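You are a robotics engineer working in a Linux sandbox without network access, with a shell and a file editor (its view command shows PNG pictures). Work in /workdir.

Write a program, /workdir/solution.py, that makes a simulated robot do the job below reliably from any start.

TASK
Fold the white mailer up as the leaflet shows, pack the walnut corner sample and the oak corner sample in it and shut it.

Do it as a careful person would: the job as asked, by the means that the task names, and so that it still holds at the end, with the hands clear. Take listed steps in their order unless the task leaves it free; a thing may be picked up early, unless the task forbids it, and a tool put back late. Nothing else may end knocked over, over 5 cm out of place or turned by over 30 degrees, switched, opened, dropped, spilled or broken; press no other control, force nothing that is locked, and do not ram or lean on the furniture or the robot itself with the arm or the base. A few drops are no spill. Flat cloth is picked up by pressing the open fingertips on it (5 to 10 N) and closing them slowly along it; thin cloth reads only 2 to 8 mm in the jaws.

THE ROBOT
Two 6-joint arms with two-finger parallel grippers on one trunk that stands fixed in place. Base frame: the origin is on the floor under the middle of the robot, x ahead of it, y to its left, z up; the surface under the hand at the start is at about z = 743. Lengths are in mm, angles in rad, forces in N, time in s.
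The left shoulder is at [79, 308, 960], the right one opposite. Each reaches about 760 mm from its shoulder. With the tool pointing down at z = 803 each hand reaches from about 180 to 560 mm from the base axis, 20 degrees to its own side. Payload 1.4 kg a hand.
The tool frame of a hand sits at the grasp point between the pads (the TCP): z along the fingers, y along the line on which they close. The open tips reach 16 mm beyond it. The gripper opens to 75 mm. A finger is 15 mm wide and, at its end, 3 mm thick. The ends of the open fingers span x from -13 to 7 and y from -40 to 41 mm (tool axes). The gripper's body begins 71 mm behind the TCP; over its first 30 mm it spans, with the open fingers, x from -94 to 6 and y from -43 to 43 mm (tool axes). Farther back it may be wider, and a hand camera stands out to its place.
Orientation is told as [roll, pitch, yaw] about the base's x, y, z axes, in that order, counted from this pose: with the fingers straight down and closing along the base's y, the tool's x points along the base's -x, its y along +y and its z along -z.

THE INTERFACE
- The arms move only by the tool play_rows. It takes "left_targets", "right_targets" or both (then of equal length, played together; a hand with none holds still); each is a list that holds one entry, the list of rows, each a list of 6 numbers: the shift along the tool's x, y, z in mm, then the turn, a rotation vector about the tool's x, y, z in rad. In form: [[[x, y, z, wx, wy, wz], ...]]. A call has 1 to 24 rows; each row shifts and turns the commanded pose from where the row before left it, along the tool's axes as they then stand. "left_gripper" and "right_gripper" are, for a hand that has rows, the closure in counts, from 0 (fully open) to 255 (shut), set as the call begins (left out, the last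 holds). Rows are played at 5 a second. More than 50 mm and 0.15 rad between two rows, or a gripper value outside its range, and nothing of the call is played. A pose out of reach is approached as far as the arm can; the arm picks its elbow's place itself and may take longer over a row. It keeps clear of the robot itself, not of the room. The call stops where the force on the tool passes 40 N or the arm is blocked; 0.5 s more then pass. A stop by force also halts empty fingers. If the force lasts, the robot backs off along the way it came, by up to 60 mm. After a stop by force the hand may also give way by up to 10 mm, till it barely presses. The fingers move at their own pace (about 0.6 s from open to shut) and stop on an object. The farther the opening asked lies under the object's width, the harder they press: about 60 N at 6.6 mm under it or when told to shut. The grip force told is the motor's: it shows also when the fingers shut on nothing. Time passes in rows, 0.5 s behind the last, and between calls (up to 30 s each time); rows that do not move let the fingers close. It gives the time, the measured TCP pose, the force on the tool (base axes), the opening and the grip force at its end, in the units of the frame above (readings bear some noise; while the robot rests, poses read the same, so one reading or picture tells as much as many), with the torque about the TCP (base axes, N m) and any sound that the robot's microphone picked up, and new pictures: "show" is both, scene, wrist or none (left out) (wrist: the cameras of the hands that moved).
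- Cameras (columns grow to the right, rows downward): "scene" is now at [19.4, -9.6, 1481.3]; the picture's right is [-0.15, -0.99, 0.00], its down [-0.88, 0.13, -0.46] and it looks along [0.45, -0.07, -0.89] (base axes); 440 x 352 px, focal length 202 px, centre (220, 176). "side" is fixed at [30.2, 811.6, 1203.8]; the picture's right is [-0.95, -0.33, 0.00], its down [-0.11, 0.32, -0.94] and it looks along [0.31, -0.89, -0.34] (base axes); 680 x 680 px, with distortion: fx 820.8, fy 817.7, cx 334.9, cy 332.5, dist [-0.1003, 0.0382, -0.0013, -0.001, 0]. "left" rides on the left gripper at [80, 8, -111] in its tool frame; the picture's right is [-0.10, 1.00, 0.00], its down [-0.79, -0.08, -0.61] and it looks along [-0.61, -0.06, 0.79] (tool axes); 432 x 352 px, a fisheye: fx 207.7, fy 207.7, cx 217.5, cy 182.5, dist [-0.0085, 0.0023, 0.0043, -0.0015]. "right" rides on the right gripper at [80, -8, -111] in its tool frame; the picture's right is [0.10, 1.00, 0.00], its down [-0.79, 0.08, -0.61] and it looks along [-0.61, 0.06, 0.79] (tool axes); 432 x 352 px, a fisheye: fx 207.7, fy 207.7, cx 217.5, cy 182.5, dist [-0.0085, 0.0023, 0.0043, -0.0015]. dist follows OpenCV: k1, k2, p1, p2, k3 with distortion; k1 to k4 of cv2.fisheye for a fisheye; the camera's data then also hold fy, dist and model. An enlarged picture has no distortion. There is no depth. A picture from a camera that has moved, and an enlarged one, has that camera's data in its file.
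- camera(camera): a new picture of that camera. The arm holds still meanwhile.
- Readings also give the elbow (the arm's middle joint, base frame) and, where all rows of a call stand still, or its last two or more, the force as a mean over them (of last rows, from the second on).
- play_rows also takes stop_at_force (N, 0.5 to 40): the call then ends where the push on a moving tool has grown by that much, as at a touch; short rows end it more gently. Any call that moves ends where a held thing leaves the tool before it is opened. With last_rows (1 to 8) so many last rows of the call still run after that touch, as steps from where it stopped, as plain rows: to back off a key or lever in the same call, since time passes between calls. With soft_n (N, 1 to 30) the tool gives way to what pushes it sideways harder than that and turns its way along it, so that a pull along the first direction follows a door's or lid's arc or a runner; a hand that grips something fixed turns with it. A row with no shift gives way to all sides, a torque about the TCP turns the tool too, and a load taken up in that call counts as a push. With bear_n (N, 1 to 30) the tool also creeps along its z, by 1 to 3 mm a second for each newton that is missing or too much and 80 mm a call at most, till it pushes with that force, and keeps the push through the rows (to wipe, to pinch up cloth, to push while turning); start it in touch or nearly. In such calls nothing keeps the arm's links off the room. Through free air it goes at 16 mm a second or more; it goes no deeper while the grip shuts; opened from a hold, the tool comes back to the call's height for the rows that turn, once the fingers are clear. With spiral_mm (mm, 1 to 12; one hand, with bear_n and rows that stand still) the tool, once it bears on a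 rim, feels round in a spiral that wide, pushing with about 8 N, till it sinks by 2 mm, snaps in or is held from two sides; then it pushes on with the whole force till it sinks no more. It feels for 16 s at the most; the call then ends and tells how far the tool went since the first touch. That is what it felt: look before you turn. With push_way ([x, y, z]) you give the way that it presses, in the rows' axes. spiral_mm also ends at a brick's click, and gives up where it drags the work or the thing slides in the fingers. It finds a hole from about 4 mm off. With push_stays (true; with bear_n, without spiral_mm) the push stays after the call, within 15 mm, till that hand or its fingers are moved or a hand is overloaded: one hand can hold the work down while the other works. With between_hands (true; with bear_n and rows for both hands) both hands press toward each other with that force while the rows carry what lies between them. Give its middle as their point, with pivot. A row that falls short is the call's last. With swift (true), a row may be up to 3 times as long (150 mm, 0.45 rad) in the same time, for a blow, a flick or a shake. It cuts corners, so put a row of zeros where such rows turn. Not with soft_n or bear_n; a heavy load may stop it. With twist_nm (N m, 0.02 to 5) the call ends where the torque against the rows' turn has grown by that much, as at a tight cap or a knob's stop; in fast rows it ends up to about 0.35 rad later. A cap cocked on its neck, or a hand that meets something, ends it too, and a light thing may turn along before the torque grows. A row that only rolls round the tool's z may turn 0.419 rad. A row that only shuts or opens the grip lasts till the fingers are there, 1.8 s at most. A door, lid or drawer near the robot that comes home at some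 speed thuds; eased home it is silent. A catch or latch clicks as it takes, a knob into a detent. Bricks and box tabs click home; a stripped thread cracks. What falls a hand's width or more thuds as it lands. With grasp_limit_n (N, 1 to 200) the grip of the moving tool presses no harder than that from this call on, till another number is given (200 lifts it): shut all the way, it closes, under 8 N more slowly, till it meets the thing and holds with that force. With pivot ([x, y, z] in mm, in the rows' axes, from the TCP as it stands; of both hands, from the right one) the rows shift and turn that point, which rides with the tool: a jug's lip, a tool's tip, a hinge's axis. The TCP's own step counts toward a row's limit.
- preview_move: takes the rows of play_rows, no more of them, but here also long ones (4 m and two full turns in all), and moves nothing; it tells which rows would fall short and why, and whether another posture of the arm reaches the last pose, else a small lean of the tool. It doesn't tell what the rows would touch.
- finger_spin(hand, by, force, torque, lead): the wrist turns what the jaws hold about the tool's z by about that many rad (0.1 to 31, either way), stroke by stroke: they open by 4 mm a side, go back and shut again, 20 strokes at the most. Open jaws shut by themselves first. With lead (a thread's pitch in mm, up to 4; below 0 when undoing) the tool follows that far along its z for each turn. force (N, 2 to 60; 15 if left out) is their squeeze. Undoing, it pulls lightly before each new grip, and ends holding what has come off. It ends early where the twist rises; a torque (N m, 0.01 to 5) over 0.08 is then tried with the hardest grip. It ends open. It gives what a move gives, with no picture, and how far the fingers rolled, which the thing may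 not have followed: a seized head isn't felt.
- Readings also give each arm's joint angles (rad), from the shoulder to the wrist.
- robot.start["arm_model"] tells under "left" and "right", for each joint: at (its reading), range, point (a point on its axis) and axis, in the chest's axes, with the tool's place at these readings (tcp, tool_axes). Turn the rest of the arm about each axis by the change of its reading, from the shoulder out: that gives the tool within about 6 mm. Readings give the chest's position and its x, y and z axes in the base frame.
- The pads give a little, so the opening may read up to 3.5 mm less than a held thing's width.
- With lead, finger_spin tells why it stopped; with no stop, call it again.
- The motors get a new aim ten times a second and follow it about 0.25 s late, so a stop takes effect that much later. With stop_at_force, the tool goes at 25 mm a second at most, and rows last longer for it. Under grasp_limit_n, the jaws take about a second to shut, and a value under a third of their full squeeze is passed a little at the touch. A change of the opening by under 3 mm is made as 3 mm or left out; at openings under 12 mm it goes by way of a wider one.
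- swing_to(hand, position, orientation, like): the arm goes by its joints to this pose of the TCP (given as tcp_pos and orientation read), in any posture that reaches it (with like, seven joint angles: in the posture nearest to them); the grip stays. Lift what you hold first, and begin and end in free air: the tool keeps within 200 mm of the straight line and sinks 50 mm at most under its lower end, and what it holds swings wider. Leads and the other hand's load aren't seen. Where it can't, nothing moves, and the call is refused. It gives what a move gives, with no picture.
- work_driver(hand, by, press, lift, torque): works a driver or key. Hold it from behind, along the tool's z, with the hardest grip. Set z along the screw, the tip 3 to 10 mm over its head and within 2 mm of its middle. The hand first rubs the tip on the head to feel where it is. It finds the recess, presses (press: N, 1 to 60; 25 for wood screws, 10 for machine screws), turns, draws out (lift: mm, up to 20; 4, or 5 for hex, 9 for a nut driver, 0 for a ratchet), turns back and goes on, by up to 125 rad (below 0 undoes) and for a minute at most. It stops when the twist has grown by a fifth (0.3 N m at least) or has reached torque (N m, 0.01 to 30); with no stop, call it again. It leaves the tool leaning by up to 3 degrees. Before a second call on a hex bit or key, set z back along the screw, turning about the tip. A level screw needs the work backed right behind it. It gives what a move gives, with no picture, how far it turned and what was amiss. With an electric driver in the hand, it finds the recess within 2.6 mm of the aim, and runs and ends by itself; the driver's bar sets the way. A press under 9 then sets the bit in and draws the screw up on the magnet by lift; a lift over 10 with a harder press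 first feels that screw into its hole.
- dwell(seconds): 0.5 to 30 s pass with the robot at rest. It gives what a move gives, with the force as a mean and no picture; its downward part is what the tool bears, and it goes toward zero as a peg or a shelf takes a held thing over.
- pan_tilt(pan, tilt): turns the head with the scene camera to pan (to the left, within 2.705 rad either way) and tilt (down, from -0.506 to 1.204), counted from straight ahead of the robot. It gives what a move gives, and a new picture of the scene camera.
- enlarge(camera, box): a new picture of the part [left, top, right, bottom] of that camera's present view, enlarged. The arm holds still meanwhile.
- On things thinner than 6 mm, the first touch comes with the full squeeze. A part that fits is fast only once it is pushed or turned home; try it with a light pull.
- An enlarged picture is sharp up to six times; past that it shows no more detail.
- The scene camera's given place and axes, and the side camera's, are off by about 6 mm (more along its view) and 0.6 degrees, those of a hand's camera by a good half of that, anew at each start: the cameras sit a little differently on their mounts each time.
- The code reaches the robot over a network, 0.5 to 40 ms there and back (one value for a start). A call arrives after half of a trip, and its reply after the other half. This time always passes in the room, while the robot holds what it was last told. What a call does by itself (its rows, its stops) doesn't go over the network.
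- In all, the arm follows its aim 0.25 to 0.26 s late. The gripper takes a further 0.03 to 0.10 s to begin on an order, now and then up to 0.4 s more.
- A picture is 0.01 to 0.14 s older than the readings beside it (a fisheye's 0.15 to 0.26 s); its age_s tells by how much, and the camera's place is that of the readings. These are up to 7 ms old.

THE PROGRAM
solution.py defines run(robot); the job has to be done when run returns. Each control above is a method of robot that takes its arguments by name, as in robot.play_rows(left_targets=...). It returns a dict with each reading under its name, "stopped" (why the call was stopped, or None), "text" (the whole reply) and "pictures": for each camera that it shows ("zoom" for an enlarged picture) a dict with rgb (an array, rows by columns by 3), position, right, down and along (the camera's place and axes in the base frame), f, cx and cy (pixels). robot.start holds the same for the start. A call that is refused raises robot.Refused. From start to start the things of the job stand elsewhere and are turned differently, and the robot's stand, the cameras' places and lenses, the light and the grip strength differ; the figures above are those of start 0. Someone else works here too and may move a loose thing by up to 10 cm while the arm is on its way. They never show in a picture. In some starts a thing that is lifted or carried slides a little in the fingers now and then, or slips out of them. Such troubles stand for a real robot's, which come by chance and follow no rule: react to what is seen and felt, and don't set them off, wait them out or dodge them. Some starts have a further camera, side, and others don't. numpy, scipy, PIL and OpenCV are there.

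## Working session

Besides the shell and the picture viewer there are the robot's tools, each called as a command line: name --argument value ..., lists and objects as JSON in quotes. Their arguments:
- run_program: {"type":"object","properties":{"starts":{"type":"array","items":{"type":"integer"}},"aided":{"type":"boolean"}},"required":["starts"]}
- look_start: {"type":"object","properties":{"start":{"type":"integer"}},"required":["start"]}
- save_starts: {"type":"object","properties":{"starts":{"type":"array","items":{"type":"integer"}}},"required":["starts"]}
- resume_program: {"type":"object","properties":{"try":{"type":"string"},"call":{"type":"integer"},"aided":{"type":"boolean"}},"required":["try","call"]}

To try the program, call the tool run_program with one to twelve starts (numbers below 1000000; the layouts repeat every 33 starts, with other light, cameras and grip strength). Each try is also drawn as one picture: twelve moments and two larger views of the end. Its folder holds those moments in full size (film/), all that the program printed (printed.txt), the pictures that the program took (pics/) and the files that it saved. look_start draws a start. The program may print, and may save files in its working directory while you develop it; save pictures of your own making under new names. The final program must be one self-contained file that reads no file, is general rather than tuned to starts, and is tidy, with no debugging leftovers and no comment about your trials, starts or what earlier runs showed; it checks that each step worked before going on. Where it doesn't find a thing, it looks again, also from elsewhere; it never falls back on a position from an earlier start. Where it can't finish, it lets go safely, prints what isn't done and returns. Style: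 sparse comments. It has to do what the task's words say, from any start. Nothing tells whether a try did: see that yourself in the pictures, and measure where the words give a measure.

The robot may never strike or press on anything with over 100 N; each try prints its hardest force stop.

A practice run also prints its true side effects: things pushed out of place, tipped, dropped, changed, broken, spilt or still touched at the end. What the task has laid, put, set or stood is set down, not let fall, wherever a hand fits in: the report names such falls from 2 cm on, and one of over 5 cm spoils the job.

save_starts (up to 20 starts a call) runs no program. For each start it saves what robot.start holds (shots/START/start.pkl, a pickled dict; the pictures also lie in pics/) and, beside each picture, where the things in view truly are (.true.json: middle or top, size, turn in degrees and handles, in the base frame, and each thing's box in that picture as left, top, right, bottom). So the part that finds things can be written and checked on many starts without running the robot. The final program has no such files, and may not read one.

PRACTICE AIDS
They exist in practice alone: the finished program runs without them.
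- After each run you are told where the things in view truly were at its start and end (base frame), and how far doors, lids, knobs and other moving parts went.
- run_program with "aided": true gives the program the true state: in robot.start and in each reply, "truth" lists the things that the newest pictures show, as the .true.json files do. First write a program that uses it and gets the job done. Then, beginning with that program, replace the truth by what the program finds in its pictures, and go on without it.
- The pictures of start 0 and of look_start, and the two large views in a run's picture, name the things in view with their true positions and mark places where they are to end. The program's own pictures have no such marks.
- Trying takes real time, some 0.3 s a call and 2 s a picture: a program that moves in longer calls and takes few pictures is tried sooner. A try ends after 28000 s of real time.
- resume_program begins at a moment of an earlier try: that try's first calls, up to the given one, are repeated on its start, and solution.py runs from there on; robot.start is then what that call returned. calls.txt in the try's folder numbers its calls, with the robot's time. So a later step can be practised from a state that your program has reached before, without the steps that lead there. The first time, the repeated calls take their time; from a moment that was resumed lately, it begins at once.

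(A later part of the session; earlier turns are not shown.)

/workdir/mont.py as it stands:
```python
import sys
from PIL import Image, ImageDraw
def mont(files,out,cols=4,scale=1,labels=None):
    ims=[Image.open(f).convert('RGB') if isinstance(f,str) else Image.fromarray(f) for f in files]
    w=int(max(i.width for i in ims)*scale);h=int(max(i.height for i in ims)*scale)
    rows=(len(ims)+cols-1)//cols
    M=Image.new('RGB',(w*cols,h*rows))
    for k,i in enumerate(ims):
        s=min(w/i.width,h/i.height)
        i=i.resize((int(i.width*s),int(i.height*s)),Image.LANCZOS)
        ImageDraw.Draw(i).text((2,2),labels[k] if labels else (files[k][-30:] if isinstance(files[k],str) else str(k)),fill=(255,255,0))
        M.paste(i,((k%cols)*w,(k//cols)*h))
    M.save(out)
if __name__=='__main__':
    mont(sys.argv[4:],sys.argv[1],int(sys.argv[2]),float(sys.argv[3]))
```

```bash
cd /workdir && sed -n 330,505p src/g_fold.py; sed -n 476,512p runs/192_start496/calls.txt | cut -c1-200; cat runs/192_start496/printed.txt
```

```text
        self.heard = ''
        self.angles.update({hand + ' outer': 90, hand + ' top': 90, hand + ' inner': 90})
        for _ in range(4):
            if self.squeeze_side(hand):
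                self.note_locked(hand)
                self.lift_off(hand)
                return
            self.roll_side(hand, ROLL[:4:-1] + ROLL[4:])
        raise Trouble('the tabs did not click')

    def spread_ears(self, hand):
        """The jaws pass between the two ears and open, which bends both far over."""
        s, arm = SIDE[hand], self.arms[hand]
        arm.point, R = vec(6, 0, 0), turn(-EY * rad(9)) @ tool_axes(90 * s, 10, 90 * s)

        def go(y, opening, speed, push=0.):
            self.move({hand: self.at((1, s * y, 35), R, arm.point)}, speed,
                      {hand: self.way((0, -s * push, 0))}, {hand: opening})
            SEE(self, hand, y)
        self.reach(hand, self.at((1, s * 140, 35), R, arm.point), 90, 36, 2.5)
        for step in ((85, 36, 50, 3), (70, 55, 30, 3), (52, 75, 30, 2), (70, 75, 20), (85, 55, 15), (130, 40, 15)):
            go(*step)

    def back_lid(self, hand):
        """Presses the base down, with the wrist as a stop before the upright lid."""
        place = vec(-18, 30 * SIDE[hand], 20)
        covered = any(cKDTree(apply(pose, SAMPLE_TOP)).query(apply(self.box, place))[0] < 12 for pose in self.samples)
        self.press(hand, place * (1, 1, covered), tool_axes(0, 19, 180), 85, 8)
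        self.lean_on_base(hand, 10, 20)
        self.angles['lid'] = -6

    def lean_on_base(self, hand, lean, force):
        T = self.at(apply(inverse(self.box) @ self.arms[hand].goal, TIP), tool_axes(0, lean, 180))
        self.move({hand: T}, 40, {hand: -force * EZ})

    def flap_pose(self, hand, panel, t, opening, off=0.):
        """The jaws astride a wing's crease, with the front pad's end on the wing."""
        s = SIDE[hand]
        R = tool_axes(90 * s, 55, 90 * s)
        point = (203, s * np.interp(t, (80, 130, 150, 175), (131, 135, 133, 128)), -HALF - off)
        self.arms[hand].point = vec(3, -np.sign(R[0, 1]) * opening / 2, 16)
        return self.at(self.spot(panel, point, {panel: t}), R, self.arms[hand].point)

    def squeeze_flap(self, hand, panel, push):
        for t in (130, 150, 175):
            opening = 42 * np.sin(rad(t)) + 2 if t < 170 else 0
            self.move({hand: self.flap_pose(hand, panel, t, max(opening, 8))}, 30,
                      {hand: self.way(push) * (175 - t) / 50}, {hand: opening})
            SEE(self, hand, t, (50, 0, 130))

    def free_flap(self, hand, panel):
        for t, opening in ((150, 26), (130, 44), (110, 64), (85, 75)):
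            self.move({hand: self.flap_pose(hand, panel, t, opening)}, 20, {hand: NO_PUSH}, {hand: opening})
            SEE(self, hand, t, (50, 0, 130))
        self.move({hand: backed(self.arms[hand].goal, 50)}, 80)

    def fold_wing(self, hand):
        panel = hand + ' wing'
        begin = self.angles.get(panel, 0)

        def force(t):
            return 2.2 * vec(-np.cos(rad(t - 10)), -SIDE[hand] * np.sin(rad(t - 10)), 0)

        T = self.flap_pose(hand, panel, begin, 58, 18)
        self.reach(hand, backed(T, 50), 0, 58)
        self.move({hand: T}, 80)
        self.stroke(hand, lambda t: self.flap_pose(hand, panel, t, 58), force, np.linspace(begin, 112, 8)[1:])
        self.squeeze_flap(hand, panel, (0, -2 * SIDE[hand], 0))
        if begin > 50:
            self.robot.dwell(seconds=4)

    def tuck_pose(self, hand, lid, tuck):
        return self.pinch_pose(hand, 'tuck', (290, 73 * SIDE[hand]), 79, {'lid': lid, 'tuck': tuck}, -1)

    def pinch_tuck(self, hand):
        lid, tuck = self.angles['lid'], self.angles['tuck']
        self.pinch(hand, self.tuck_pose(hand, lid, tuck), np.interp(tuck, (0, 70), (50, 26)), 200)

    def lead_tuck(self, hand, lid, tuck, push=NO_PUSH):
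        steps = np.linspace((self.angles['lid'], self.angles['tuck']), (lid, tuck), 10)[1:]
        pushes = np.linspace(self.arms[hand].push, self.way(push), 10)[1:]
        self.move({hand: [self.tuck_pose(hand, *angles) for angles in steps]}, 80, {hand: pushes})
        self.angles.update(lid=lid, tuck=tuck)
        SEE(self, hand, 'twist', (50, 0, 130))

    def fold_tuck(self, hand):
        """Turns the pinched tuck flap till it slopes down, and lets its crease slacken."""
        self.lead_tuck(hand, 2, 109, (1.5, 0, -2))
        self.robot.dwell(seconds=15)
        self.lead_tuck(hand, 7, 102, (1, 0, -6))

    def lid_jaws(self, hand, lid, tuck, on_tuck, gap=0.):
        """The jaws astride the edge where lid and tuck flap meet: pose and opening."""
        s, angles = SIDE[hand], {'lid': lid, 'tuck': tuck}
        on_lid, lean = np.interp(lid, (0, 60), (max(10, tuck - 102), 36)), np.interp(lid, (0, 50), (62, 40))
        tips = (self.spot('lid', (TUCK_X - on_lid, 20 * s, -HALF - gap), angles),
                self.spot('tuck', (TUCK_X + on_tuck, 20 * s, -HALF), angles))
        between = tips[0] - tips[1]
        R = turn(-EY * np.arctan2(between[2], between[0])) @ tool_axes(-87 * s, lean, 95 * s)
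        self.arms[hand].point = vec(5, 0, 16)
        return self.at(np.mean(tips, 0), R, self.arms[hand].point), np.linalg.norm(between)

    def straddle_lid(self, hand):
        T, opening = self.lid_jaws(hand, self.angles['lid'], self.angles['tuck'], 42, 8)
        self.reach(hand, shifted(T, 25 * EZ), 0, opening, 2.5)
        self.move({hand: T}, 20, {hand: -4.5 * EZ})
        self.move({}, pushes={hand: -2.5 * EZ})
        SEE(self, hand, 'on', (50, 0, 130))

    def free_tuck(self, hand):
        """The lower finger leaves toward the flap's edge, where the gap between flap and wing is wider."""
        ahead, _, down = panel_frames(self.box, self.angles)['tuck'][:3, :3].T
        free = shifted(self.arms[hand].goal, -5 * down)
        self.move({hand: free}, 20, {hand: NO_PUSH}, {hand: 19})
        SEE(self, hand, 'open', (50, 0, 130))
        self.move({hand: [shifted(backed(free, by), 10 * ahead) for by in (14, 60)]}, 80)
        SEE(self, hand, 'out', (50, 0, 130))
        self.stand_by(hand)

    def lid_lag(self, hand):
        """By how many degrees about the lid's crease the hand trails its aim."""
        arm, hinge = self.arms[hand], self.spot('back', (LID_X, 0, 0))
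        aim, now = (apply(inverse(self.box) @ T, arm.point) - hinge for T in (arm.goal, arm.pose))
        return deg(np.arctan2(-aim[0], aim[2]) - np.arctan2(-now[0], now[2]))

    def lid_depth(self, hand):
        """How far down the lid the rear fingertip has got."""
        tips = self.where(hand, [(5, s * self.arms[hand].opening / 2, 16) for s in (1, -1)])
        return TUCK_X - LID_X - np.linalg.norm((tips[tips[:, 0].argmax()] - self.spot('back', (LID_X, 0, 0)))[::2])

    def swing_lid(self, hand, lid, push, thrust=0., tuck=123):
        """The push is downward, the thrust along the lid."""
        T, opening = self.lid_jaws(hand, lid, tuck, 37)
        force = self.way(-push * EZ - thrust * turn(-EY * rad(lid)) @ EZ)
        self.move({hand: T}, 40, {hand: force}, {hand: opening})
        LOG('lid', lid, self.lid_lag(hand), self.arms[hand].squeeze, 'depth', self.lid_depth(hand), thrust)
        SEE(self, hand, f'{lid:.0f}', (0, 0, 100))

    def lower_lid(self, hand):
        """The jaws keep the tuck flap bent till its edge is behind the front wall. False if it catches or slips out."""
        begin, tuck = self.angles['lid'], 123
        for thrust in (0, 1.3, 2.6, 4, 6):
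            self.swing_lid(hand, begin - thrust / 2, 5.5, thrust)
            if self.lid_depth(hand) > 24:
                break
        if self.lid_lag(hand) < -9:
            # A slack lid runs ahead, which shifts the mailer and calls for a tighter hold.
            self.angles.update(lid=begin - self.lid_lag(hand), tuck=115)
            self.look()
            tuck = 130
        for lid in (*np.linspace(begin, 60, 5)[1:], 70):
            self.swing_lid(hand, lid, np.interp(lid, (0, 60), (6, 2)), thrust / 4, tuck)
            if self.lid_lag(hand) > 25 or 28 < lid < 55 and self.arms[hand].squeeze < 1 and not DRY:
                return False
        for push in (4, 6, 8):
            if self.lid_lag(hand) > 2:
                self.swing_lid(hand, 70, push, 0, tuck)
        return self.lid_lag(hand) < 15

    def shut_lid(self, hand):
        if self.lower_lid(hand):
            for lid, tuck, along in ((74, 116, 30), (77, 100, 24), (80, 75, 20), (84, 40, 18), (90, 10, 16)):
                T, opening = self.lid_jaws(hand, lid, tuck, along)
                self.move({hand: T}, 30, {hand: -4 * EZ}, {hand: opening})
                SEE(self, hand, lid, (0, 0, 60))
            self.move({}, pushes={hand: -9 * EZ})
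            self.robot.dwell(seconds=20)
            SEE(self, hand, 'home', (0, 0, 60))
            self.angles.update(lid=90, tuck=90)
        else:
            self.swing_lid(hand, 25, 1)
            self.angles.update(lid=25, tuck=70)
        self.move({hand: shifted(self.arms[hand].goal, 25 * EZ)}, 30, {hand: NO_PUSH}, {hand: 75})
        self.lift_off(hand, (0, 0, 45))


476 801.9 s play_rows
477 803.0 s play_rows
478 804.2 s play_rows
479 804.9 s play_rows
480 805.0 s enlarge
481 811.7 s play_rows
482 812.4 s play_rows
483 812.5 s enlarge
484 813.9 s play_rows
485 814.6 s play_rows
486 816.0 s play_rows
487 817.1 s play_rows
488 820.8 s play_rows
489 822.1 s play_rows
490 822.9 s play_rows
491 823.8 s play_rows
492 824.7 s play_rows
493 825.7 s play_rows
494 826.6 s play_rows
495 826.7 s enlarge
496 832.5 s play_rows
497 833.9 s play_rows
498 834.8 s play_rows
499 836.5 s play_rows
500 837.9 s play_rows
501 839.1 s play_rows
502 840.1 s play_rows
503 841.8 s play_rows
504 843.2 s play_rows
505 848.6 s play_rows
506 851.7 s play_rows
507 851.7 s enlarge
508 854.0 s enlarge
509 855.1 s enlarge
510 861.0 s play_rows
511 861.0 s enlarge
512 861.9 s play_rows
Stopped: could not lock the right side. Not done: folding the mailer up; packing the samples; shutting the mailer
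```

```bash
cd /workdir && cat src/f_cell.py; cat e_474.py; cat e_full.py
```

```text
ROUND = np.array([unit(vec(*v)) for v in itertools.product((-1, 0, 1), repeat=3) if any(v)])
SAMPLE_TOP = np.array([(x, y, 20.) for x in range(-40, 41, 8) for y in range(-40, 41, 8) if min(x, y) < -15])


def rectangle(low, high):
    return np.array([(low[0], low[1], 0), (high[0], low[1], 0), (high[0], high[1], 0), (low[0], high[1], 0)], float)


def apart(a, b):
    return np.linalg.norm(apply(a, SAMPLE_OUTLINE) - apply(b, SAMPLE_OUTLINE), axis=1).max()


class Bench(Hands):
    """The arms together with what the cameras have found."""

    def __init__(self, robot):
        super().__init__(robot)
        self.scene = robot.start['pictures']['scene']
        self.head_error = np.eye(4)
        self.whites = {}
        self.box = self.home = self.taken = None
        self.angles = {name: 0. for name in PANELS if name != 'base'}
        self.locked = set()
        self.roll_offset = {'left': -3., 'right': 0.}
        self.plan = Plan()
        self.off_board = self.off_stand = self.off_fence = None
        self.fixtures = np.zeros((1, 3))
        self.samples, self.slots_filled = [], []
        self.middle_y = 0.

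    @property
    def head(self):
        return camera_frame(self.scene) @ self.head_error

    def balanced(self, view, pic):
        white = self.whites.setdefault(view, white_of(pic['rgb'], view in ('scene', *SIDE)))
        return {**pic, 'rgb': np.float32(pic['rgb'] * (WHITE / white))}

    def overview(self):
        self.scene = self.balanced('scene', self.robot.camera(camera='scene')['pictures']['scene'])
        return self.scene

    def close_up(self, points, margin=8):
        uv = to_pixels(self.scene, apply(inverse(self.head), points))
        h, w = self.scene['rgb'].shape[:2]
        middle = (uv.min(0) + uv.max(0)) / 2
        size = vec(w, h) * np.clip(((np.ptp(uv, axis=0) + 2 * margin) / (w, h)).max(), 1 / 6, 1)
        corner = np.clip(middle - size / 2, 0, vec(w, h) - size)
        reply = self.robot.enlarge(camera='scene', box=[int(round(v)) for v in (*corner, *(corner + size))])
        return self.balanced('close-up', reply['pictures']['zoom'])

    def hand_view(self, hand):
        arm = self.arms[hand]
        pic = self.send({hand: [arm.command] * 3}, show='wrist')['pictures'][hand]
        if arm.mount is None:
            arm.mount = inverse(arm.raw) @ camera_frame(pic)
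        return self.balanced(hand, pic)

    def hidden(self, pic, margin=8):
        """What the robot covers in a picture of the head camera."""
        mask, view = np.zeros(pic['rgb'].shape[:2], np.uint8), inverse(self.head)
        slab = np.array(list(itertools.product((0, SLAB[1][0]), (SLAB[0][1], SLAB[1][1]), (SLAB[1][2],), (0,))))
        for part in [slab] + [part for arm in self.arms.values() for part in arm.parts()]:
            points = apply(view, part[:, :3])[:, None] + (part[:, 3] + margin)[:, None, None] * ROUND
            cv2.fillConvexPoly(mask, cv2.convexHull(np.int32(np.round(to_pixels(pic, points.reshape(-1, 3))))), 1)
        return mask > 0

    def cluttered(self, pic, camera):
        """Where a picture shows other ground than the bare mat."""
        rays = to_rays(pic, np.stack(np.indices(pic['rgb'].shape[:2])[::-1], -1)) @ camera[:3, :3].T
        ground = camera[:3, 3] + rays * (self.table - camera[2, 3]) / np.minimum(rays[..., 2:], -0.05)
        return (self.plan.read(self.off_stand, ground) < 10) | (self.plan.read(self.off_board, ground) > -8)

    def locked_creases(self):
        sides = [name for name in self.angles if name.split()[0] in self.locked and 'wing' not in name]
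        return sides + ['front', 'back'] * (len(self.locked) == 2)

    def head_fit(self, pose, margin, fixed):
        pic = self.close_up(card_points(pose, self.angles), margin)
        return Fit(pic, self.head, self.hidden(pic, 10) | self.cluttered(pic, self.head), pose, self.angles, fixed)

    def check_place(self):
        """While no hand holds it, someone else may move the mailer."""
        if not any(arm.push.any() for arm in self.arms.values()):
            fit = self.head_fit(self.box, 15, self.angles)
            shift = fit.shift()
            if np.abs(shift).max() > 10 and fit.agreement(shift) > fit.agreement(0 * shift) + 0.2:
                LOG('MOVED', shift, fit.agreement(shift), fit.agreement(0 * shift))
                raise Trouble('the mailer was moved')

    def look(self):
        """Finds the mailer's place and the angles of its creases with the head camera."""
        pose = self.box
        for attempt, margin in enumerate((6, 35, 6, 70, 6)):
            if attempt == 3:
                self.withdraw()
            found, angles, agreement = self.head_fit(pose, margin, self.locked_creases()).solve()
            if agreement > 0.5:
                if margin < 10 and span(pose, found) < 25:
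                    self.box = found
                    self.angles.update({name: angle * (abs(angle) > 2.5) for name, angle in angles.items()})
                    return
                pose = found
        raise Trouble('the mailer does not look as it should')

    def look_from_side(self):
        """From above, a lid that is ajar has the outline of a shut one."""
        arm = self.arms['left']
        arm.point = TIP
        self.travel('left', self.box @ frame(tool_axes(90, 65, 90), (0, 265, 195)), opening=0)
        whole = self.hand_view('left')
        pic = self.balanced('lid', self.robot.enlarge(camera='left', box=[108, 0, 324, 176])['pictures']['zoom'])
        camera = arm.camera @ inverse(camera_frame(whole)) @ camera_frame(pic)
        fixed = [name for name in self.angles if name not in ('lid', 'tuck')]
        _, angles, agreement = Fit(pic, camera, self.cluttered(pic, camera), self.box, self.angles, fixed).solve()
        if agreement > 0.6:
            self.angles.update(angles)

    def withdraw(self):
        self.load = NO_LOAD
        for hand, arm in self.arms.items():
            if span(arm.goal, self.rest_pose(hand)) > 40:
                with suppress(Trouble):
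                    low = apply(arm.pose, TIP)[2] < self.table + 22
                    self.move({}, pushes={hand: NO_PUSH}, openings={hand: arm.opening + 12 if low else 75})
                    self.move({hand: shifted(backed(arm.goal, 18), 6 * EZ)}, 60)
                    self.open(hand, 75)
                    self.move({hand: shifted(backed(arm.goal, 50), 10 * EZ)}, 80)
        for hand in 3 * list(SIDE):
            with suppress(Trouble):
                self.rest(hand)

    def rest_pose(self, hand):
        s, off = SIDE[hand], self.middle_y * SIDE[hand]
        x, y = (np.interp(off, (-80, 120), ends) for ends in ((260, 235), (385, 530)))
        return frame(tool_axes(25 * s, 12, 180 + 25 * s), (x, s * y, 985))

    def rest(self, *hands, ahead=0):
        for hand in hands or SIDE:
            T = shifted(self.rest_pose(hand), ahead * vec(1, -SIDE[hand], -0.3))
            if span(self.arms[hand].goal, T) > 5:
                self.arms[hand].point = TIP
                self.travel(hand, T)

    def obstacles(self):
        things = [self.fixtures] + [apply(pose, SAMPLE_TOP) for pose in self.samples]
        if self.box is not None:
            things.append(card_points(self.box, self.angles))
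        return np.concatenate(things)

    def turn_head(self, pan):
        self.take(self.robot.pan_tilt(pan=pan, tilt=1.05))
        self.robot.dwell(seconds=0.5)

    def find_blank(self):
        """Finds the flat blank with the head camera; this also levels that camera and gives the board's height."""
        for pan in (0., 0.3, -0.3):
            self.turn_head(pan)
            pose, share = match_blank(self.overview(), self.head, self.table)
            if share < 0.5:
                continue
            view, good = fit_rim([self.close_up(apply(pose, RIM))], inverse(self.head) @ pose, (16, 10, 5, 3))
            if good < 120:
                continue
            pose = self.head @ view
            parts = (RIM[:, 0] > 125, (RIM[:, 0] < 125) & (RIM[:, 1] > 0), (RIM[:, 0] < 125) & (RIM[:, 1] < 0))
            view, good = fit_rim([self.close_up(apply(pose, RIM[part]), 4) for part in parts], view, (5, 3, 3))
            pose = self.head @ view
            self.box = flat_pose(*pose[:3, 3], heading_of(pose))
            self.head_error = inverse(camera_frame(self.scene)) @ self.box @ inverse(view)
            self.table = self.box[2, 3] - HALF
            LOG('blank', self.box[:3, 3], heading_of(self.box), share, good)
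            return
        raise Trouble('the flat mailer was not found')

    def blank_cover(self, pose):
        return self.plan.filled([apply(pose, panel[3]) for panel in PANELS.values()])

    def survey(self):
        """Finds the board, and the leaflet's stand that leans back on it."""
        plan, pic, blank = self.plan, self.scene, self.blank_cover(self.box)
        seen = plan.laid(~self.hidden(pic, 15), pic, self.head, self.table) > 0.9
        green = plan.laid(greenness(cv2.GaussianBlur(pic['rgb'], (0, 0), 1)), pic, self.head, self.table) > 0.09
        green = cv2.morphologyEx(np.uint8(seen & green), cv2.MORPH_OPEN, np.ones((5, 5)))
        labels = cv2.connectedComponents(cv2.dilate(green | blank, np.ones((7, 7))))[1]
        board = (labels == np.median(labels[blank > 0])) & (green > 0)
        rim = plan.places[board & (plan.distance(board) > -6) & (plan.distance(~seen | blank) > 15)]
        turns = [turn(EZ * rad(a))[:2, :2] for a in range(-45, 45)]
        R = max(turns, key=lambda R: sum(np.sum(np.bincount(np.int32(v / 7 + 300)) ** 2) for v in (rim @ R).T))
        places = plan.places[board] @ R
        half = np.ptp(places, axis=0) / 2
        pose = flat_pose(*R @ (places.min(0) + half), self.table, heading_of(R))
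        self.off_board = plan.distance(plan.filled([apply(pose, rectangle(-half, half))]))
        rest = seen & (green == 0) & (self.off_board < -15) & (plan.distance(blank) > 15)
        rest &= plan.laid(woodness(pic['rgb']), pic, self.head, self.table) < 0.12
        disc = cv2.getStructuringElement(cv2.MORPH_ELLIPSE, (11, 11))
        stand = plan.places[cv2.morphologyEx(np.uint8(rest), cv2.MORPH_OPEN, disc) > 0]
        fence = [(half[0] + 40, y, z) for y in np.arange(-half[1], half[1], 15) for z in range(0, 400, 15)]
        fence += [(half[0] - 175 + x, s * (half[1] + 70), z)
                  for x in range(5, 175, 15) for z in range(0, 2 * x, 15) for s in (1, -1)]
        beside = [apply(pose, rectangle((half[0] - 175, s * (half[1] + 70)), (900, s * 1500))) for s in (1, -1)]
        self.off_fence = plan.distance(plan.filled(beside))
        outlines = []
        if len(stand):
            stand = apply(inverse(pose), np.c_[stand, np.full(len(stand), self.table)])
            ends = np.r_[stand[:, 1], np.sign(stand[:, 1].mean()) * half[1]]
            low, high = (np.percentile(stand[:, 0], 0.5) - 3, ends.min()), (half[0], ends.max())
            fence += [(low[0] + z / 2, y, z) for y in np.arange(high[1], low[1], -10) for z in range(0, 280, 10)]
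            outlines = [apply(pose, rectangle(low, high))]
        self.off_stand, self.fixtures = plan.distance(plan.filled(outlines)), apply(pose, fence)

    def find_samples(self):
        """Finds both samples with the head camera, and with the hands' cameras where the arms hide them."""
        views = ((None, 0), ('right', 0), ('left', 0), ('right', 100), ('left', 100), (None, 0))
        found = self.samples = []
        for locate, (hand, ahead) in itertools.product((self.lying_near, self.standing_near), views):
            if hand:
                self.rest(hand, ahead=ahead)
            pic = self.hand_view(hand) if hand else self.overview()
            camera = self.arms[hand].camera if hand else self.head
            evidence = self.plan.laid(wood_evidence(pic['rgb']), pic, camera, self.table + 12)
            evidence[self.off_board > 0] = -0.5
            tried = []
            for _ in range(3):
                known = self.plan.filled([apply(pose, SAMPLE_OUTLINE) for pose in found + tried])
                pose, score = self.plan.match(np.where(self.plan.distance(known) < 8, -1, evidence),
                                              [SAMPLE_OUTLINE], 15, 15, self.table)
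                if score < 0.33:
                    break
                tried.append(pose)
                pose = locate(pic if hand else self.close_up(apply(pose, 1.8 * SAMPLE_OUTLINE)), camera, pose)
                if pose is not None and all(apart(pose, other) > 40 for other in found):
                    found.append(pose)
                if len(found) == 2:
                    return
        raise Trouble('a sample was not found')

    def wood_near(self, pic, camera, near, radius):
        """Shaded card is tinted too, so wood is told from it by the limit that outlines a sample best."""
        plan, matches = Plan(apply(near, SAMPLE_OUTLINE.mean(0)), [radius + 72] * 2, 3.), []
        for limit in (0.12, 0.19, 0.26):
            evidence = wood_evidence(pic['rgb'], limit)
            laid = plan.laid(evidence, pic, camera, near[2, 3] + 12)
            matches.append((*plan.match(laid, [SAMPLE_OUTLINE], 12, 10, 0), evidence))
        best = max(score for _, score, _ in matches)
        return next(match for match in matches if match[1] > best - 0.06)

    def lying_near(self, pic, camera, near, radius=20, may_stand=True):
        pose, score, evidence = self.wood_near(pic, camera, near, radius)
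        pose, share, pixels = fit_sample(evidence, pic, camera, shifted(pose, self.ground(pose) * EZ))
        LOG('sample', pose[:3, 3], heading_of(pose), score, share, pixels)
        by_the_rim = self.plan.read(self.off_board, apply(pose, SAMPLE_OUTLINE)).max() > -35
        if score < (0.4 if by_the_rim else 0.5) or share < 0.65:
            return None
        upright = self.standing_near(pic, camera, near, share + 0.04, pixels) if may_stand and share < 0.9 else None
        return pose if upright is None else upright

    def seen_again(self, pic, camera, expected):
        """Against the wooden table a sample has no outline, so there the head camera's fit is only checked."""
        pose = self.lying_near(pic, camera, expected, 30, may_stand=False)
        off, mask = np.inf if pose is None else apart(pose, expected), sample_mask(pic, inverse(camera) @ expected)
        LOG('again', off, self.cluttered(pic, camera)[mask].mean(), np.mean(wood_evidence(pic['rgb'])[mask] > 0))
        if off > 10 and self.cluttered(pic, camera)[mask].any():
            return expected if np.mean(wood_evidence(pic['rgb'])[mask] > 0) > 0.65 else None
        return pose if off < 25 else None

    def standing_near(self, pic, camera, near, least_share=0., least_pixels=0):
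        """A sample that slipped out of the jaws may have landed on its edge."""
        plan = Plan(apply(near, SAMPLE_OUTLINE.mean(0)), (60, 60), 3.)
        evidence = self.wood_near(pic, camera, near, 20)[2]
        wood = plan.laid(evidence, pic, camera, near[2, 3] + 12) > 0
        weights = 1e-6 + wood * (self.plan.read(self.off_board, plan.places) < 0)
        ray = vec(*np.average(plan.places.reshape(-1, 2), 0, weights.ravel()), self.table + 12) - camera[:3, 3]
        x, y, _ = camera[:3, 3] + ray * (1 + 16 / ray[2])
        fits = [fit_sample(evidence, pic, camera, flat_pose(x, y, self.ground(near), heading), ON_EDGE)
                for heading in range(0, 360, 30)]
        pose, share, pixels = max(fits, key=lambda fit: fit[1] ** 2 * fit[2])
        LOG('standing', pose[:3, 3], heading_of(pose), share, pixels)
        return pose if share > max(0.8, least_share) and pixels > least_pixels else None

    def ground(self, sample_pose):
        frames, middle = panel_frames(self.box, self.angles), apply(inverse(self.box), sample_pose[None, :3, 3])
        on_card = any(frames[name][2, 2] > 0.99 and inside(panel[3], middle)[0] for name, panel in PANELS.items())
        return self.table + 2 * HALF * on_card

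    def calibration_poses(self, hand):
        s, things = SIDE[hand], cKDTree(self.fixtures)
        middle = apply(self.box, (40, 0, 0))
        middle[0] = np.clip(middle[0], 350, 430)
        way = deg(np.arctan2(middle[1] - 300 * s, middle[0] - 60))
        for dx, dy, z, roll, lean, toward in (
                (0, 120, 130, 0, 0, 0), (20, 140, 70, 85, 25, 90), (40, 40, 90, 70, 30, -90),
                (0, -60, 70, 60, 35, 180), (60, -20, 130, 0, 25, 180), (-40, -40, 70, 0, 0, 0),
                (-50, 20, 80, -60, 30, -90), (20, 0, 110, -85, 35, 150), (-20, 110, 70, -70, 10, 0),
                (50, 90, 80, -10, 30, 110)):
            T = frame(tool_axes(way + s * roll, lean, way + s * toward), middle + vec(dx, s * dy, z))
            nearer = (shifted(T, d * unit(vec(330, 200 * s, T[2, 3]) - T[:3, 3])) for d in range(0, 200, 10))
            free = (P for P in nearer if self.room(hand, P, 0) > 8 and not self.crowding(hand, [P], 0, things))
            yield from itertools.islice(free, 1)

    def calibrate(self, hand):
        arm, views = self.arms[hand], []
        for T in list(self.calibration_poses(hand)):
            self.travel(hand, T, opening=0)
            pic = self.hand_view(hand)
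            view, good = fit_rim([pic], inverse(arm.camera) @ self.box, (30, 25, 15, 8, 4, 3)[2 * bool(views):])
            if good > 60:
                views.append((arm.links, self.box @ inverse(view)))
                if len(views) in (1, 3):
                    arm.calibrate(views)
        misses = arm.calibrate(views) if views else np.zeros(0)
        LOG('cal', hand, misses, arm.errors)
        self.rest(hand)
        return (misses < 3.5).sum() >= 6


ONLY=['back','front','Lbe','Lfe','Linner','Louter','Ltop']
def adopt(robot,ck,n):
    b=start(robot,ck); Spy.n=n
    r=b.robot.dwell(seconds=.5)
    for h,a in b.arms.items():
        a.command=a.pose_in(r); a.read(r); b.renew_command(h); a.aim,a.lead,a.push=a.joints.copy(),np.zeros(6),NO_PUSH
    return b
def run(robot):
    global VERBOSE
    if DRY: return
    b=adopt(robot,'168_start474/ck_380.pkl',538)
    LOG(TRUE(b)); LOG(b.box[:3,3])
    b.angles.update({'left outer':90,'left top':90,'left inner':90,'front':88,'back':86})
    b.look()
    VERBOSE=True
    b.attempt(b.lock_left); b.look(); LOG('END')
def run(robot): full(robot,'fold_up shut','006_start22/ck_cal.pkl') if DRY else full(robot)
```

```bash
cd /workdir && python3 mont.py m.png 3 1.2 runs/192_start496/pics/{505,507,529,532,545,557}_zoom.png; sed -n 425,480p runs/192_start496/calls.txt | awk '{printf "%s:%s%s ", $1,$2,($4=="play_rows"?"":"("$4")")}'; sed -n '/def travel/,/^def \|^class /p' src/e_arm.py | head -90
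```

```text
425:726.4 426:727.5 427:727.6(enlarge) 428:730.4 429:731.9 430:733.0 431:734.2 432:735.3 433:737.0 434:738.2 435:739.9 436:741.6 437:744.0 438:745.3 439:746.5 440:749.2 441:750.4 442:751.5 443:753.5 444:755.1 445:756.7 446:757.8 447:759.0 448:761.7 449:762.9 450:764.9 451:766.0 452:767.2 453:768.5 454:770.2 455:771.1 456:771.1(enlarge) 457:776.8 458:776.8(enlarge) 459:777.6 460:778.6 461:779.9 462:781.0 463:782.9 464:784.2 465:785.5 466:786.3 467:787.2 468:788.2 469:789.1 470:790.9 471:792.2 472:793.5 473:795.4 474:797.1 475:800.7 476:801.9 477:803.0 478:804.2 479:804.9 480:805.0(enlarge)     def travel(self, hand, B, over=0., opening=None, speed=200., check=None):
        """Through free air: up to the height `over`, across by the clearest of several detours, and down."""
        arm, things = self.arms[hand], cKDTree(self.obstacles())
        A, opening = arm.goal, arm.opening if opening is None else opening
        B = self.reachable(hand, B)
        if arm.push.any():
            self.move({}, pushes={hand: NO_PUSH})
        A1, B1 = (self.reachable(hand, shifted(T, EZ * max(0., over - apply(T, TIP)[2]))) for T in (A, B))
        detours = itertools.product((0, -30, -70, 40), SIDE[hand] * vec(0, 60, 140), (0, 40, 100))
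        options = []
        for detour in sorted(detours, key=np.linalg.norm):
            A2, B2 = shifted(A1, detour), shifted(B1, detour)
            ja, jb = arm.joints_for(A2)[0], arm.joints_for(B2)[0]
            across = []
            for t in np.linspace(0, 1, 7):
                T = arm.pose_at(ja + t * (jb - ja))
                straight = frame(T[:3, :3], (1 - t) * A2[:3, 3] + t * B2[:3, 3])
                across.append(straight if arm.joints_for(straight)[1] > 0 else T)
            for path in ([A1, *across[1:-1], B1], [A1, *across, B1]):
                cost = self.crowding(hand, divided(path, 18), min(opening, arm.opening), things)
                options.append((cost + 0.3 * np.linalg.norm(detour), path))
            if min(cost for cost, _ in options) < 0.3 * np.linalg.norm(detour) + 10:
                break
        cost, path = min(options, key=lambda o: o[0])
        if cost > 150: LOG('CROWDED', hand, cost, [f.name for f in traceback.extract_stack()[-4:-1]])
        if span(A, A1) > 1:
            self.move({hand: A1}, speed / 2)
        narrower = {hand: opening} if opening < arm.opening - 3 else None
        self.move({hand: path[1:]}, speed, openings=narrower, grasp_limit_n=200)
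        if hand in self.astray:
            self.renew_command(hand)
        if opening > arm.opening + 3:
            self.open(hand, opening)
        if check:
            check()
        if span(B1, B) > 1:
            self.move({hand: B}, speed / 2)

Traceback (most recent call last):
  File "/workdir/mont.py", line 15, in <module>
    mont(sys.argv[4:],sys.argv[1],int(sys.argv[2]),float(sys.argv[3]))
    ~~~~^^^^^^^^^^^^^^^^^^^^^^^^^^^^^^^^^^^^^^^^^^^^^^^^^^^^^^^^^^^^^^
  File "/workdir/mont.py", line 4, in mont
    ims=[Image.open(f).convert('RGB') if isinstance(f,str) else Image.fromarray(f) for f in files]
         ~~~~~~~~~~^^^
FileNotFoundError: [Errno 2] No such file or directory: 'runs/192_start496/pics/505_zoom.png'
```

View /workdir/m.png

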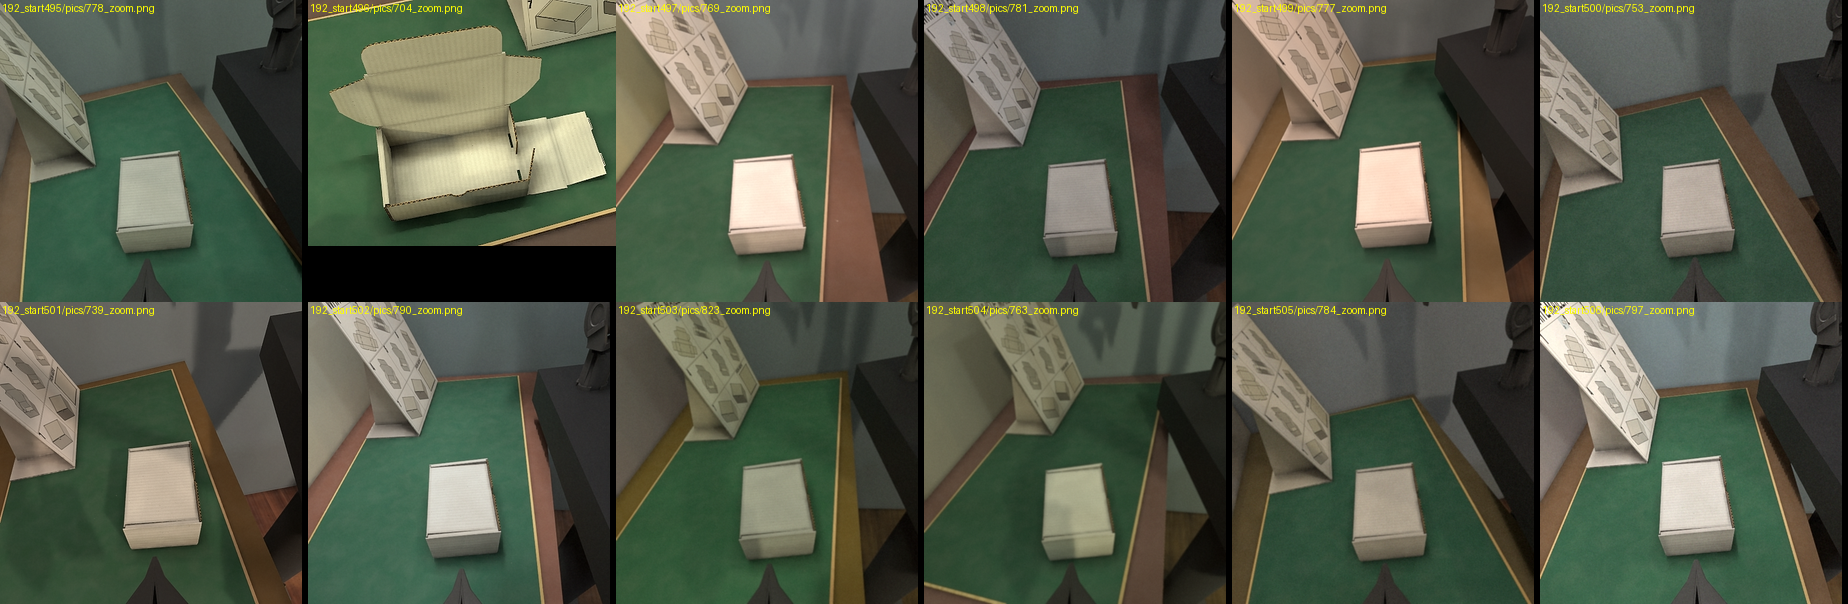

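```bash
cd /workdir && python3 mont.py m.png 3 1.2 $(ls runs/192_start496/pics/*_zoom.png | awk -F'[/_]' '$5>=500 && $5<=558')
```

```text
(no output)
```

View /workdir/m.png

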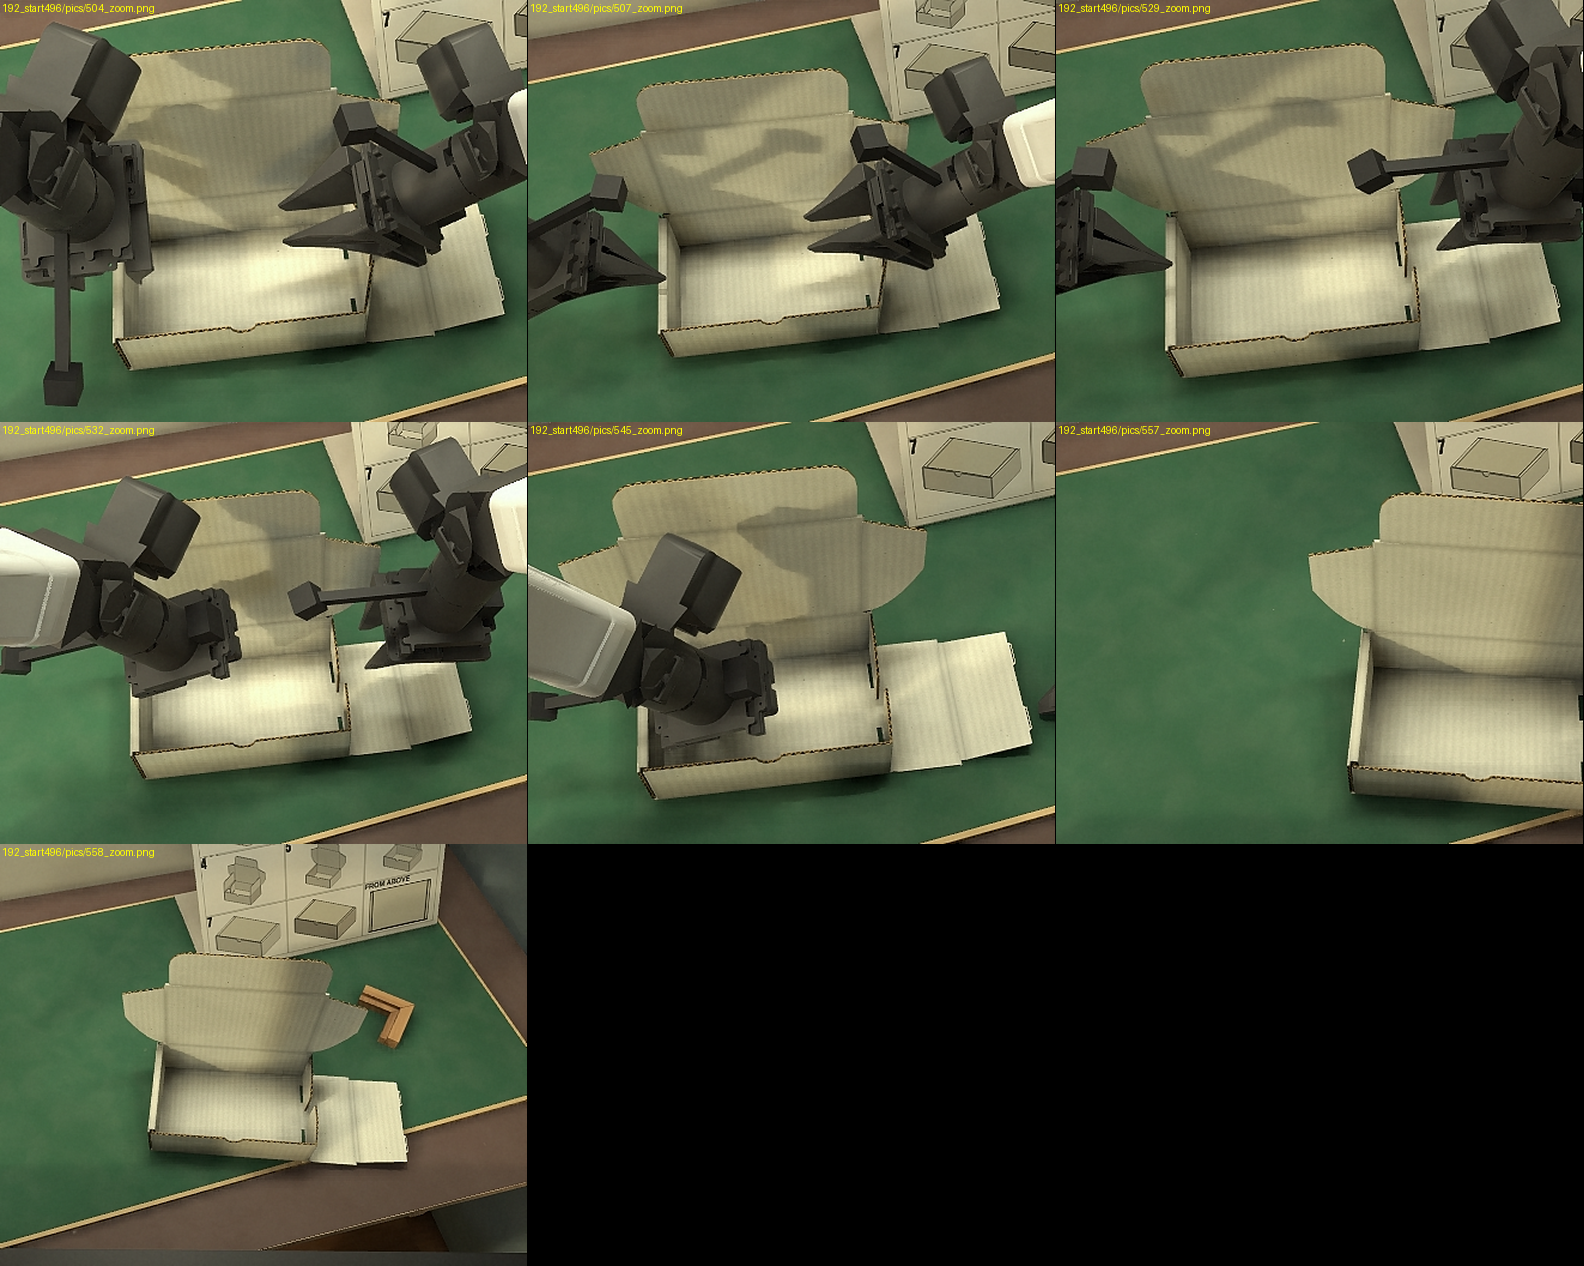

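```bash
cd /workdir && cat lib0.py | head -120; ls -d runs/1[5-6]*_start* | awk -F'[/_]' '{print $2}' | uniq -c | awk '$1>4' | tr '\n' ' '; grep -n -A8 "lock the right side" runs/168_start474/log.txt | cut -c1-330 | head -20
```

```text
import sys
L,R='left','right'
def tip(b,h): a=b.arms[h]; return apply(inverse(b.box)@a.pose,a.point),b.box[:3,:3].T@a.force
def TRACK(b):
    b.overview(); T=Spy.truth; m=T['white mailer']; n=m['n']; A,B=[vec(0,0)],[m['centre'][:2]]
    for k,t in T.items():
        if k in NAMES and t['n']>=n-1: b.angles[NAMES[k]]=t['now']
    F=panel_frames(np.eye(4),b.angles)
    for k,p in (('front wall',(-66.5,0)),('back wall',(66.5,0)),('left outer wall',(0,108.2)),('right outer wall',(0,-108.2)),('lid',(129.5,0)),('left wall top',(0,171.4)),('right wall top',(0,-171.4))):
        if k in T and T[k]['n']==n: A.append(apply(F[NAMES[k]],(*p,0))[:2]); B.append(T[k]['pivot'][:2])
    A,B=np.array(A),np.array(B)
    x=least_squares(lambda x:np.r_[(apply(flat_pose(x[0],x[1],0,x[2]),np.c_[A,0*A[:,0]])[:,:2]-B).ravel(),x[2]-m['yaw']-90],[*m['centre'][:2],m['yaw']+90]).x
    T=flat_pose(x[0],x[1],0,x[2])
    if not hasattr(b,'t0'): b.t0=b.box@inverse(T)
    b.box=b.t0@T
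def why(b,h,T,op=0):
    B=b.arms[h].balls(T,op); j,m=b.arms[h].joints_for(T)
    return '%4.0f %4.0f %4.0f'%(200*m,min(99,(slab_distance(B[:,:3])-B[:,3]).min()),min(99,(B[:,2]-B[:,3]).min()-b.table))
def cloud(op):
    P=[]
    for l in np.arange(0,80,5.):
        th=np.interp(l,(0,30,75),(2.3,7.5,28)); x0=np.interp(l,(0,55),(-7,-57))
        P+=[(x,s*(op/2+y),16-l,0 if l<38 else 1) for x in np.linspace(x0,6,2+int(l/10)) for y in (0,th) for s in (1,-1)]
    P+=[(x,y,z,2) for x in np.linspace(-94,6,12) for y in np.linspace(-43,43,10) for z in (-71,-86)]
    P+=[(-44+31*np.cos(a),31*np.sin(a),z,3) for a in np.arange(0,6.28,.3) for z in np.arange(-95,-200,-10)]
    P+=[(x,0,-115,4) for x in range(-10,80,6)]+[(87+x,y,-115+z,4) for x in (-14,0,14) for y in (-22,-11,0,11,22) for z in (-14,0,14)]
    P=np.array(P,float); return P[:,:3],P[:,3].astype(int)
def card_distance(F,name,pts):
    q=apply(inverse(F[name]),pts); O=PANELS[name][3]; a=O[:,:2]; d=np.roll(a,-1,0)-a
    t=np.clip(((q[:,None,:2]-a)*d).sum(2)/(d*d).sum(1),0,1); e=np.linalg.norm(q[:,None,:2]-a-t[...,None]*d,axis=2).min(1)
    return np.hypot(np.where(inside(O,q),0,e),q[:,2])-HALF
def touch(b,h,T,op=0,box=None,lim=8,**ang):
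    F=panel_frames(b.box if box is None else box,{**b.angles,**{k.replace('_',' '):v for k,v in ang.items()}}); P,k=cloud(op); P=apply(T,P); out=[]
    B=b.arms[h].balls(T,op)[-7:]
    for n in PANELS:
        d=card_distance(F,n,P)
        out+=[f"{w}/{n}:{d[k==i].min():.0f}" for i,w in enumerate(('tip','fing','palm','neck','cam')) if d[k==i].min()<lim]
        d=(card_distance(F,n,B[:,:3])-B[:,3]).min()
        if d<lim: out.append(f'arm/{n}:{d:.0f}')
    return ' '.join(out).replace('left ','L').replace('right ','R')
def start(robot,ck='006_start22/ck_cal.pkl'):
    b=RESUME(Spy(robot),Job,ck)
    if ck.startswith('006'):
        for a in b.arms.values(): a.way,a.friction=np.zeros(6),np.array([STICTION,STICTION])
    b.load=NO_LOAD; b.home=b.home if getattr(b,'home',None) is not None else b.box if b.angles.get('right inner') else None; k=getattr(b,'locked',{})
    if isinstance(k,dict): b.locked={h for h in k if k[h]}
    for a in b.arms.values():
        if len(a.errors)==18: a.errors=np.r_[a.errors,-UNDOING@a.errors[9:12],0]
    b.angles={**{k:0. for k in PANELS if k!="base"},**b.angles}
    return b
def LOOKED(b,pic,camera,unknown,pose,found,angles,q):
    short=lambda k:k.replace('left ','L').replace('right ','R').replace('front ear','fe').replace('back ear','be')
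    fresh={NAMES[k]:t['now'] for k,t in Spy.truth.items() if k in NAMES and t['n']>=Spy.n-1}; m=Spy.truth.get('white mailer',{})
    pickle.dump(dict(pic={**pic,'rgb':np.uint8(np.clip(pic['rgb'],0,255))},camera=camera,unknown=unknown,prior=(pose,dict(b.angles)),found=(found,angles),fresh=fresh,locked=b.locked_creases(),stage=getattr(b,'stage','')),open(f'fit_{Spy.n:04d}.pkl','wb'))
    D=inverse(pose)@found
    LOG('look',f"({D[0,3]:.0f},{D[1,3]:.0f},{heading_of(D):.0f}) q{100*q:.0f}",*([f"TILT{m['tilt']}"] if m.get('tilt',0)>1 else []),*[f'{short(k)}={v:.0f}' for k,v in angles.items() if abs(v-b.angles[k])>2.5],*[f'!{short(k)}={v:.0f}' for k,v in fresh.items() if abs(v-angles[k])>6])
_init,_solve=Fit.__init__,Fit.solve
def _spy_init(f,pic,camera,unknown,*a): f.args=(pic,camera,unknown); _init(f,pic,camera,unknown,*a)
def _spy_solve(f):
    r=_solve(f)
    if hasattr(Spy,'b'): LOOKED(Spy.b,*f.args,f.pose,*r)
    return r
Fit.__init__,Fit.solve=_spy_init,_spy_solve
_check=Bench.check_place
Bench.check_place=lambda b:DRY or _check(b)
_look=Bench.look
def _spy_look(b):
    Spy.b=b
    if not DRY: _look(b); CHECK(b,Spy.n)
Bench.look=_spy_look
_side=Bench.look_from_side
def _spy_side(b):
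    Spy.b=b
    if not DRY: _side(b); CHECK(b,Spy.n)
Bench.look_from_side=_spy_side
VERBOSE=False
def SEE(b,h,label,at=(0,0,30)):
    if VERBOSE and not DRY: LOG(label,tip(b,h)[0],'to',apply(inverse(b.box)@b.arms[h].goal,b.arms[h].point),'op',b.arms[h].opening,' '.join(x for x in ANG(b,at).split() if '=' not in x or not ONLY or x.split('=')[0] in ONLY))
def HIT(b,h,T,op,label,lim=3,**ang):
    if DRY:
        s=touch(b,h,T,op,lim=lim,**ang).replace(' ear','ear')
        s=' '.join(x for x in s.split() if not x.startswith('tip') or int(x.split(':')[1])<-1)
        if s: print('   hit',label,s)
def clear(b,h,T,op,states,skip=('base',),tipl=0):
    P,k=cloud(op); P=apply(T,P[P[:,2]<=16-tipl]); B=b.arms[h].balls(T,op)[-7:]; best=(99,'')
    for st in states:
        F=panel_frames(b.box,{**b.angles,**st})
        for n in PANELS:
            if n not in skip: best=min(best,(min(card_distance(F,n,P).min(),(card_distance(F,n,B[:,:3])-B[:,3]).min()),n))
    return best
ONLY=[]
def ZOOM(b,h,p,r,label):
    if DRY: return
    from PIL import Image, ImageDraw
    pic=b.hand_view(h); u,v=to_pixels(pic,apply(inverse(b.arms[h].camera)@b.box,p)); u=np.clip(u,r,432-r); v=np.clip(v,.8*r,352-.8*r)
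    q=b.robot.enlarge(camera=h,box=[int(u-r),int(v-.8*r),int(u+r),int(v+.8*r)])['pictures']['zoom']
    im=Image.fromarray(q['rgb']).resize((480,384),Image.LANCZOS); ImageDraw.Draw(im).text((3,3),f'{Spy.n} {label}',fill=(255,255,0),font_size=16,stroke_width=1,stroke_fill=(0,0,0))
    im.save(f'snap_{Spy.n:04d}.jpg',quality=88)
def cam_pose(b,h,target,Rm,dist):
    a=b.arms[h]; M=nudge(a.mount,a.errors[12:18]); return b.at(target,Rm,M[:3,3]+dist*M[:3,2])
def RECT(b,h,p,half,label):
    if DRY: return
    from PIL import Image, ImageDraw
    pic=b.hand_view(h); V=inverse(b.arms[h].camera)@b.box; u,v=to_pixels(pic,apply(V,p)); r=max(36,1.3*half*207/apply(V,p)[2]); v=min(v,352-.8*r)
    q=b.robot.enlarge(camera=h,box=[int(u-r),int(v-.8*r),int(u+r),int(v+.8*r)])['pictures']['zoom']
    k=240/half; J,I=np.meshgrid(np.arange(480)-240,np.arange(384)-192); P=np.stack([p[0]+J/k,p[1]-I/k,p[2]+0*I],-1)
    uv=to_pixels(q,apply(inverse(camera_frame(q))@camera_frame(pic)@V,P.reshape(-1,3))).reshape(384,480,2).astype('f')
    im=Image.fromarray(cv2.remap(q['rgb'],uv,None,cv2.INTER_CUBIC)); d=ImageDraw.Draw(im)
    for y in range(int(p[1]-half),int(p[1]+half)):
        i=192-(y-p[1])*k; d.line((0,i,20 if y%2 else 40,i),fill=(255,0,0))
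        if y%2==0: d.text((42,i-6),str(y),fill=(255,0,0))
    im.save(f'snap_{Spy.n:04d}.jpg',quality=92)
def SIDES(b,h,t):
    if DRY or not VERBOSE: return
    s=ANG(b,(0,100*SIDE[h],50)); Z=b.box[:3,:3].T@b.arms[h].pose[:3,2]
    LOG(t,b.arms[h].force.round(),b.where(h),'lean %.0f'%deg(np.arctan2(-SIDE[h]*Z[1],-Z[2])),b.arms[h].opening,*[Spy.truth.get(h+' '+k,{}).get('now') for k in('outer wall','wall top','inner wall')],s[:14])
LAGS=[]
_send=Hands.send
def _spy_send(b,poses,*a,**k):
    r=_send(b,poses,*a,**k)
     12 158      12 159      12 160      12 161      12 167 
```

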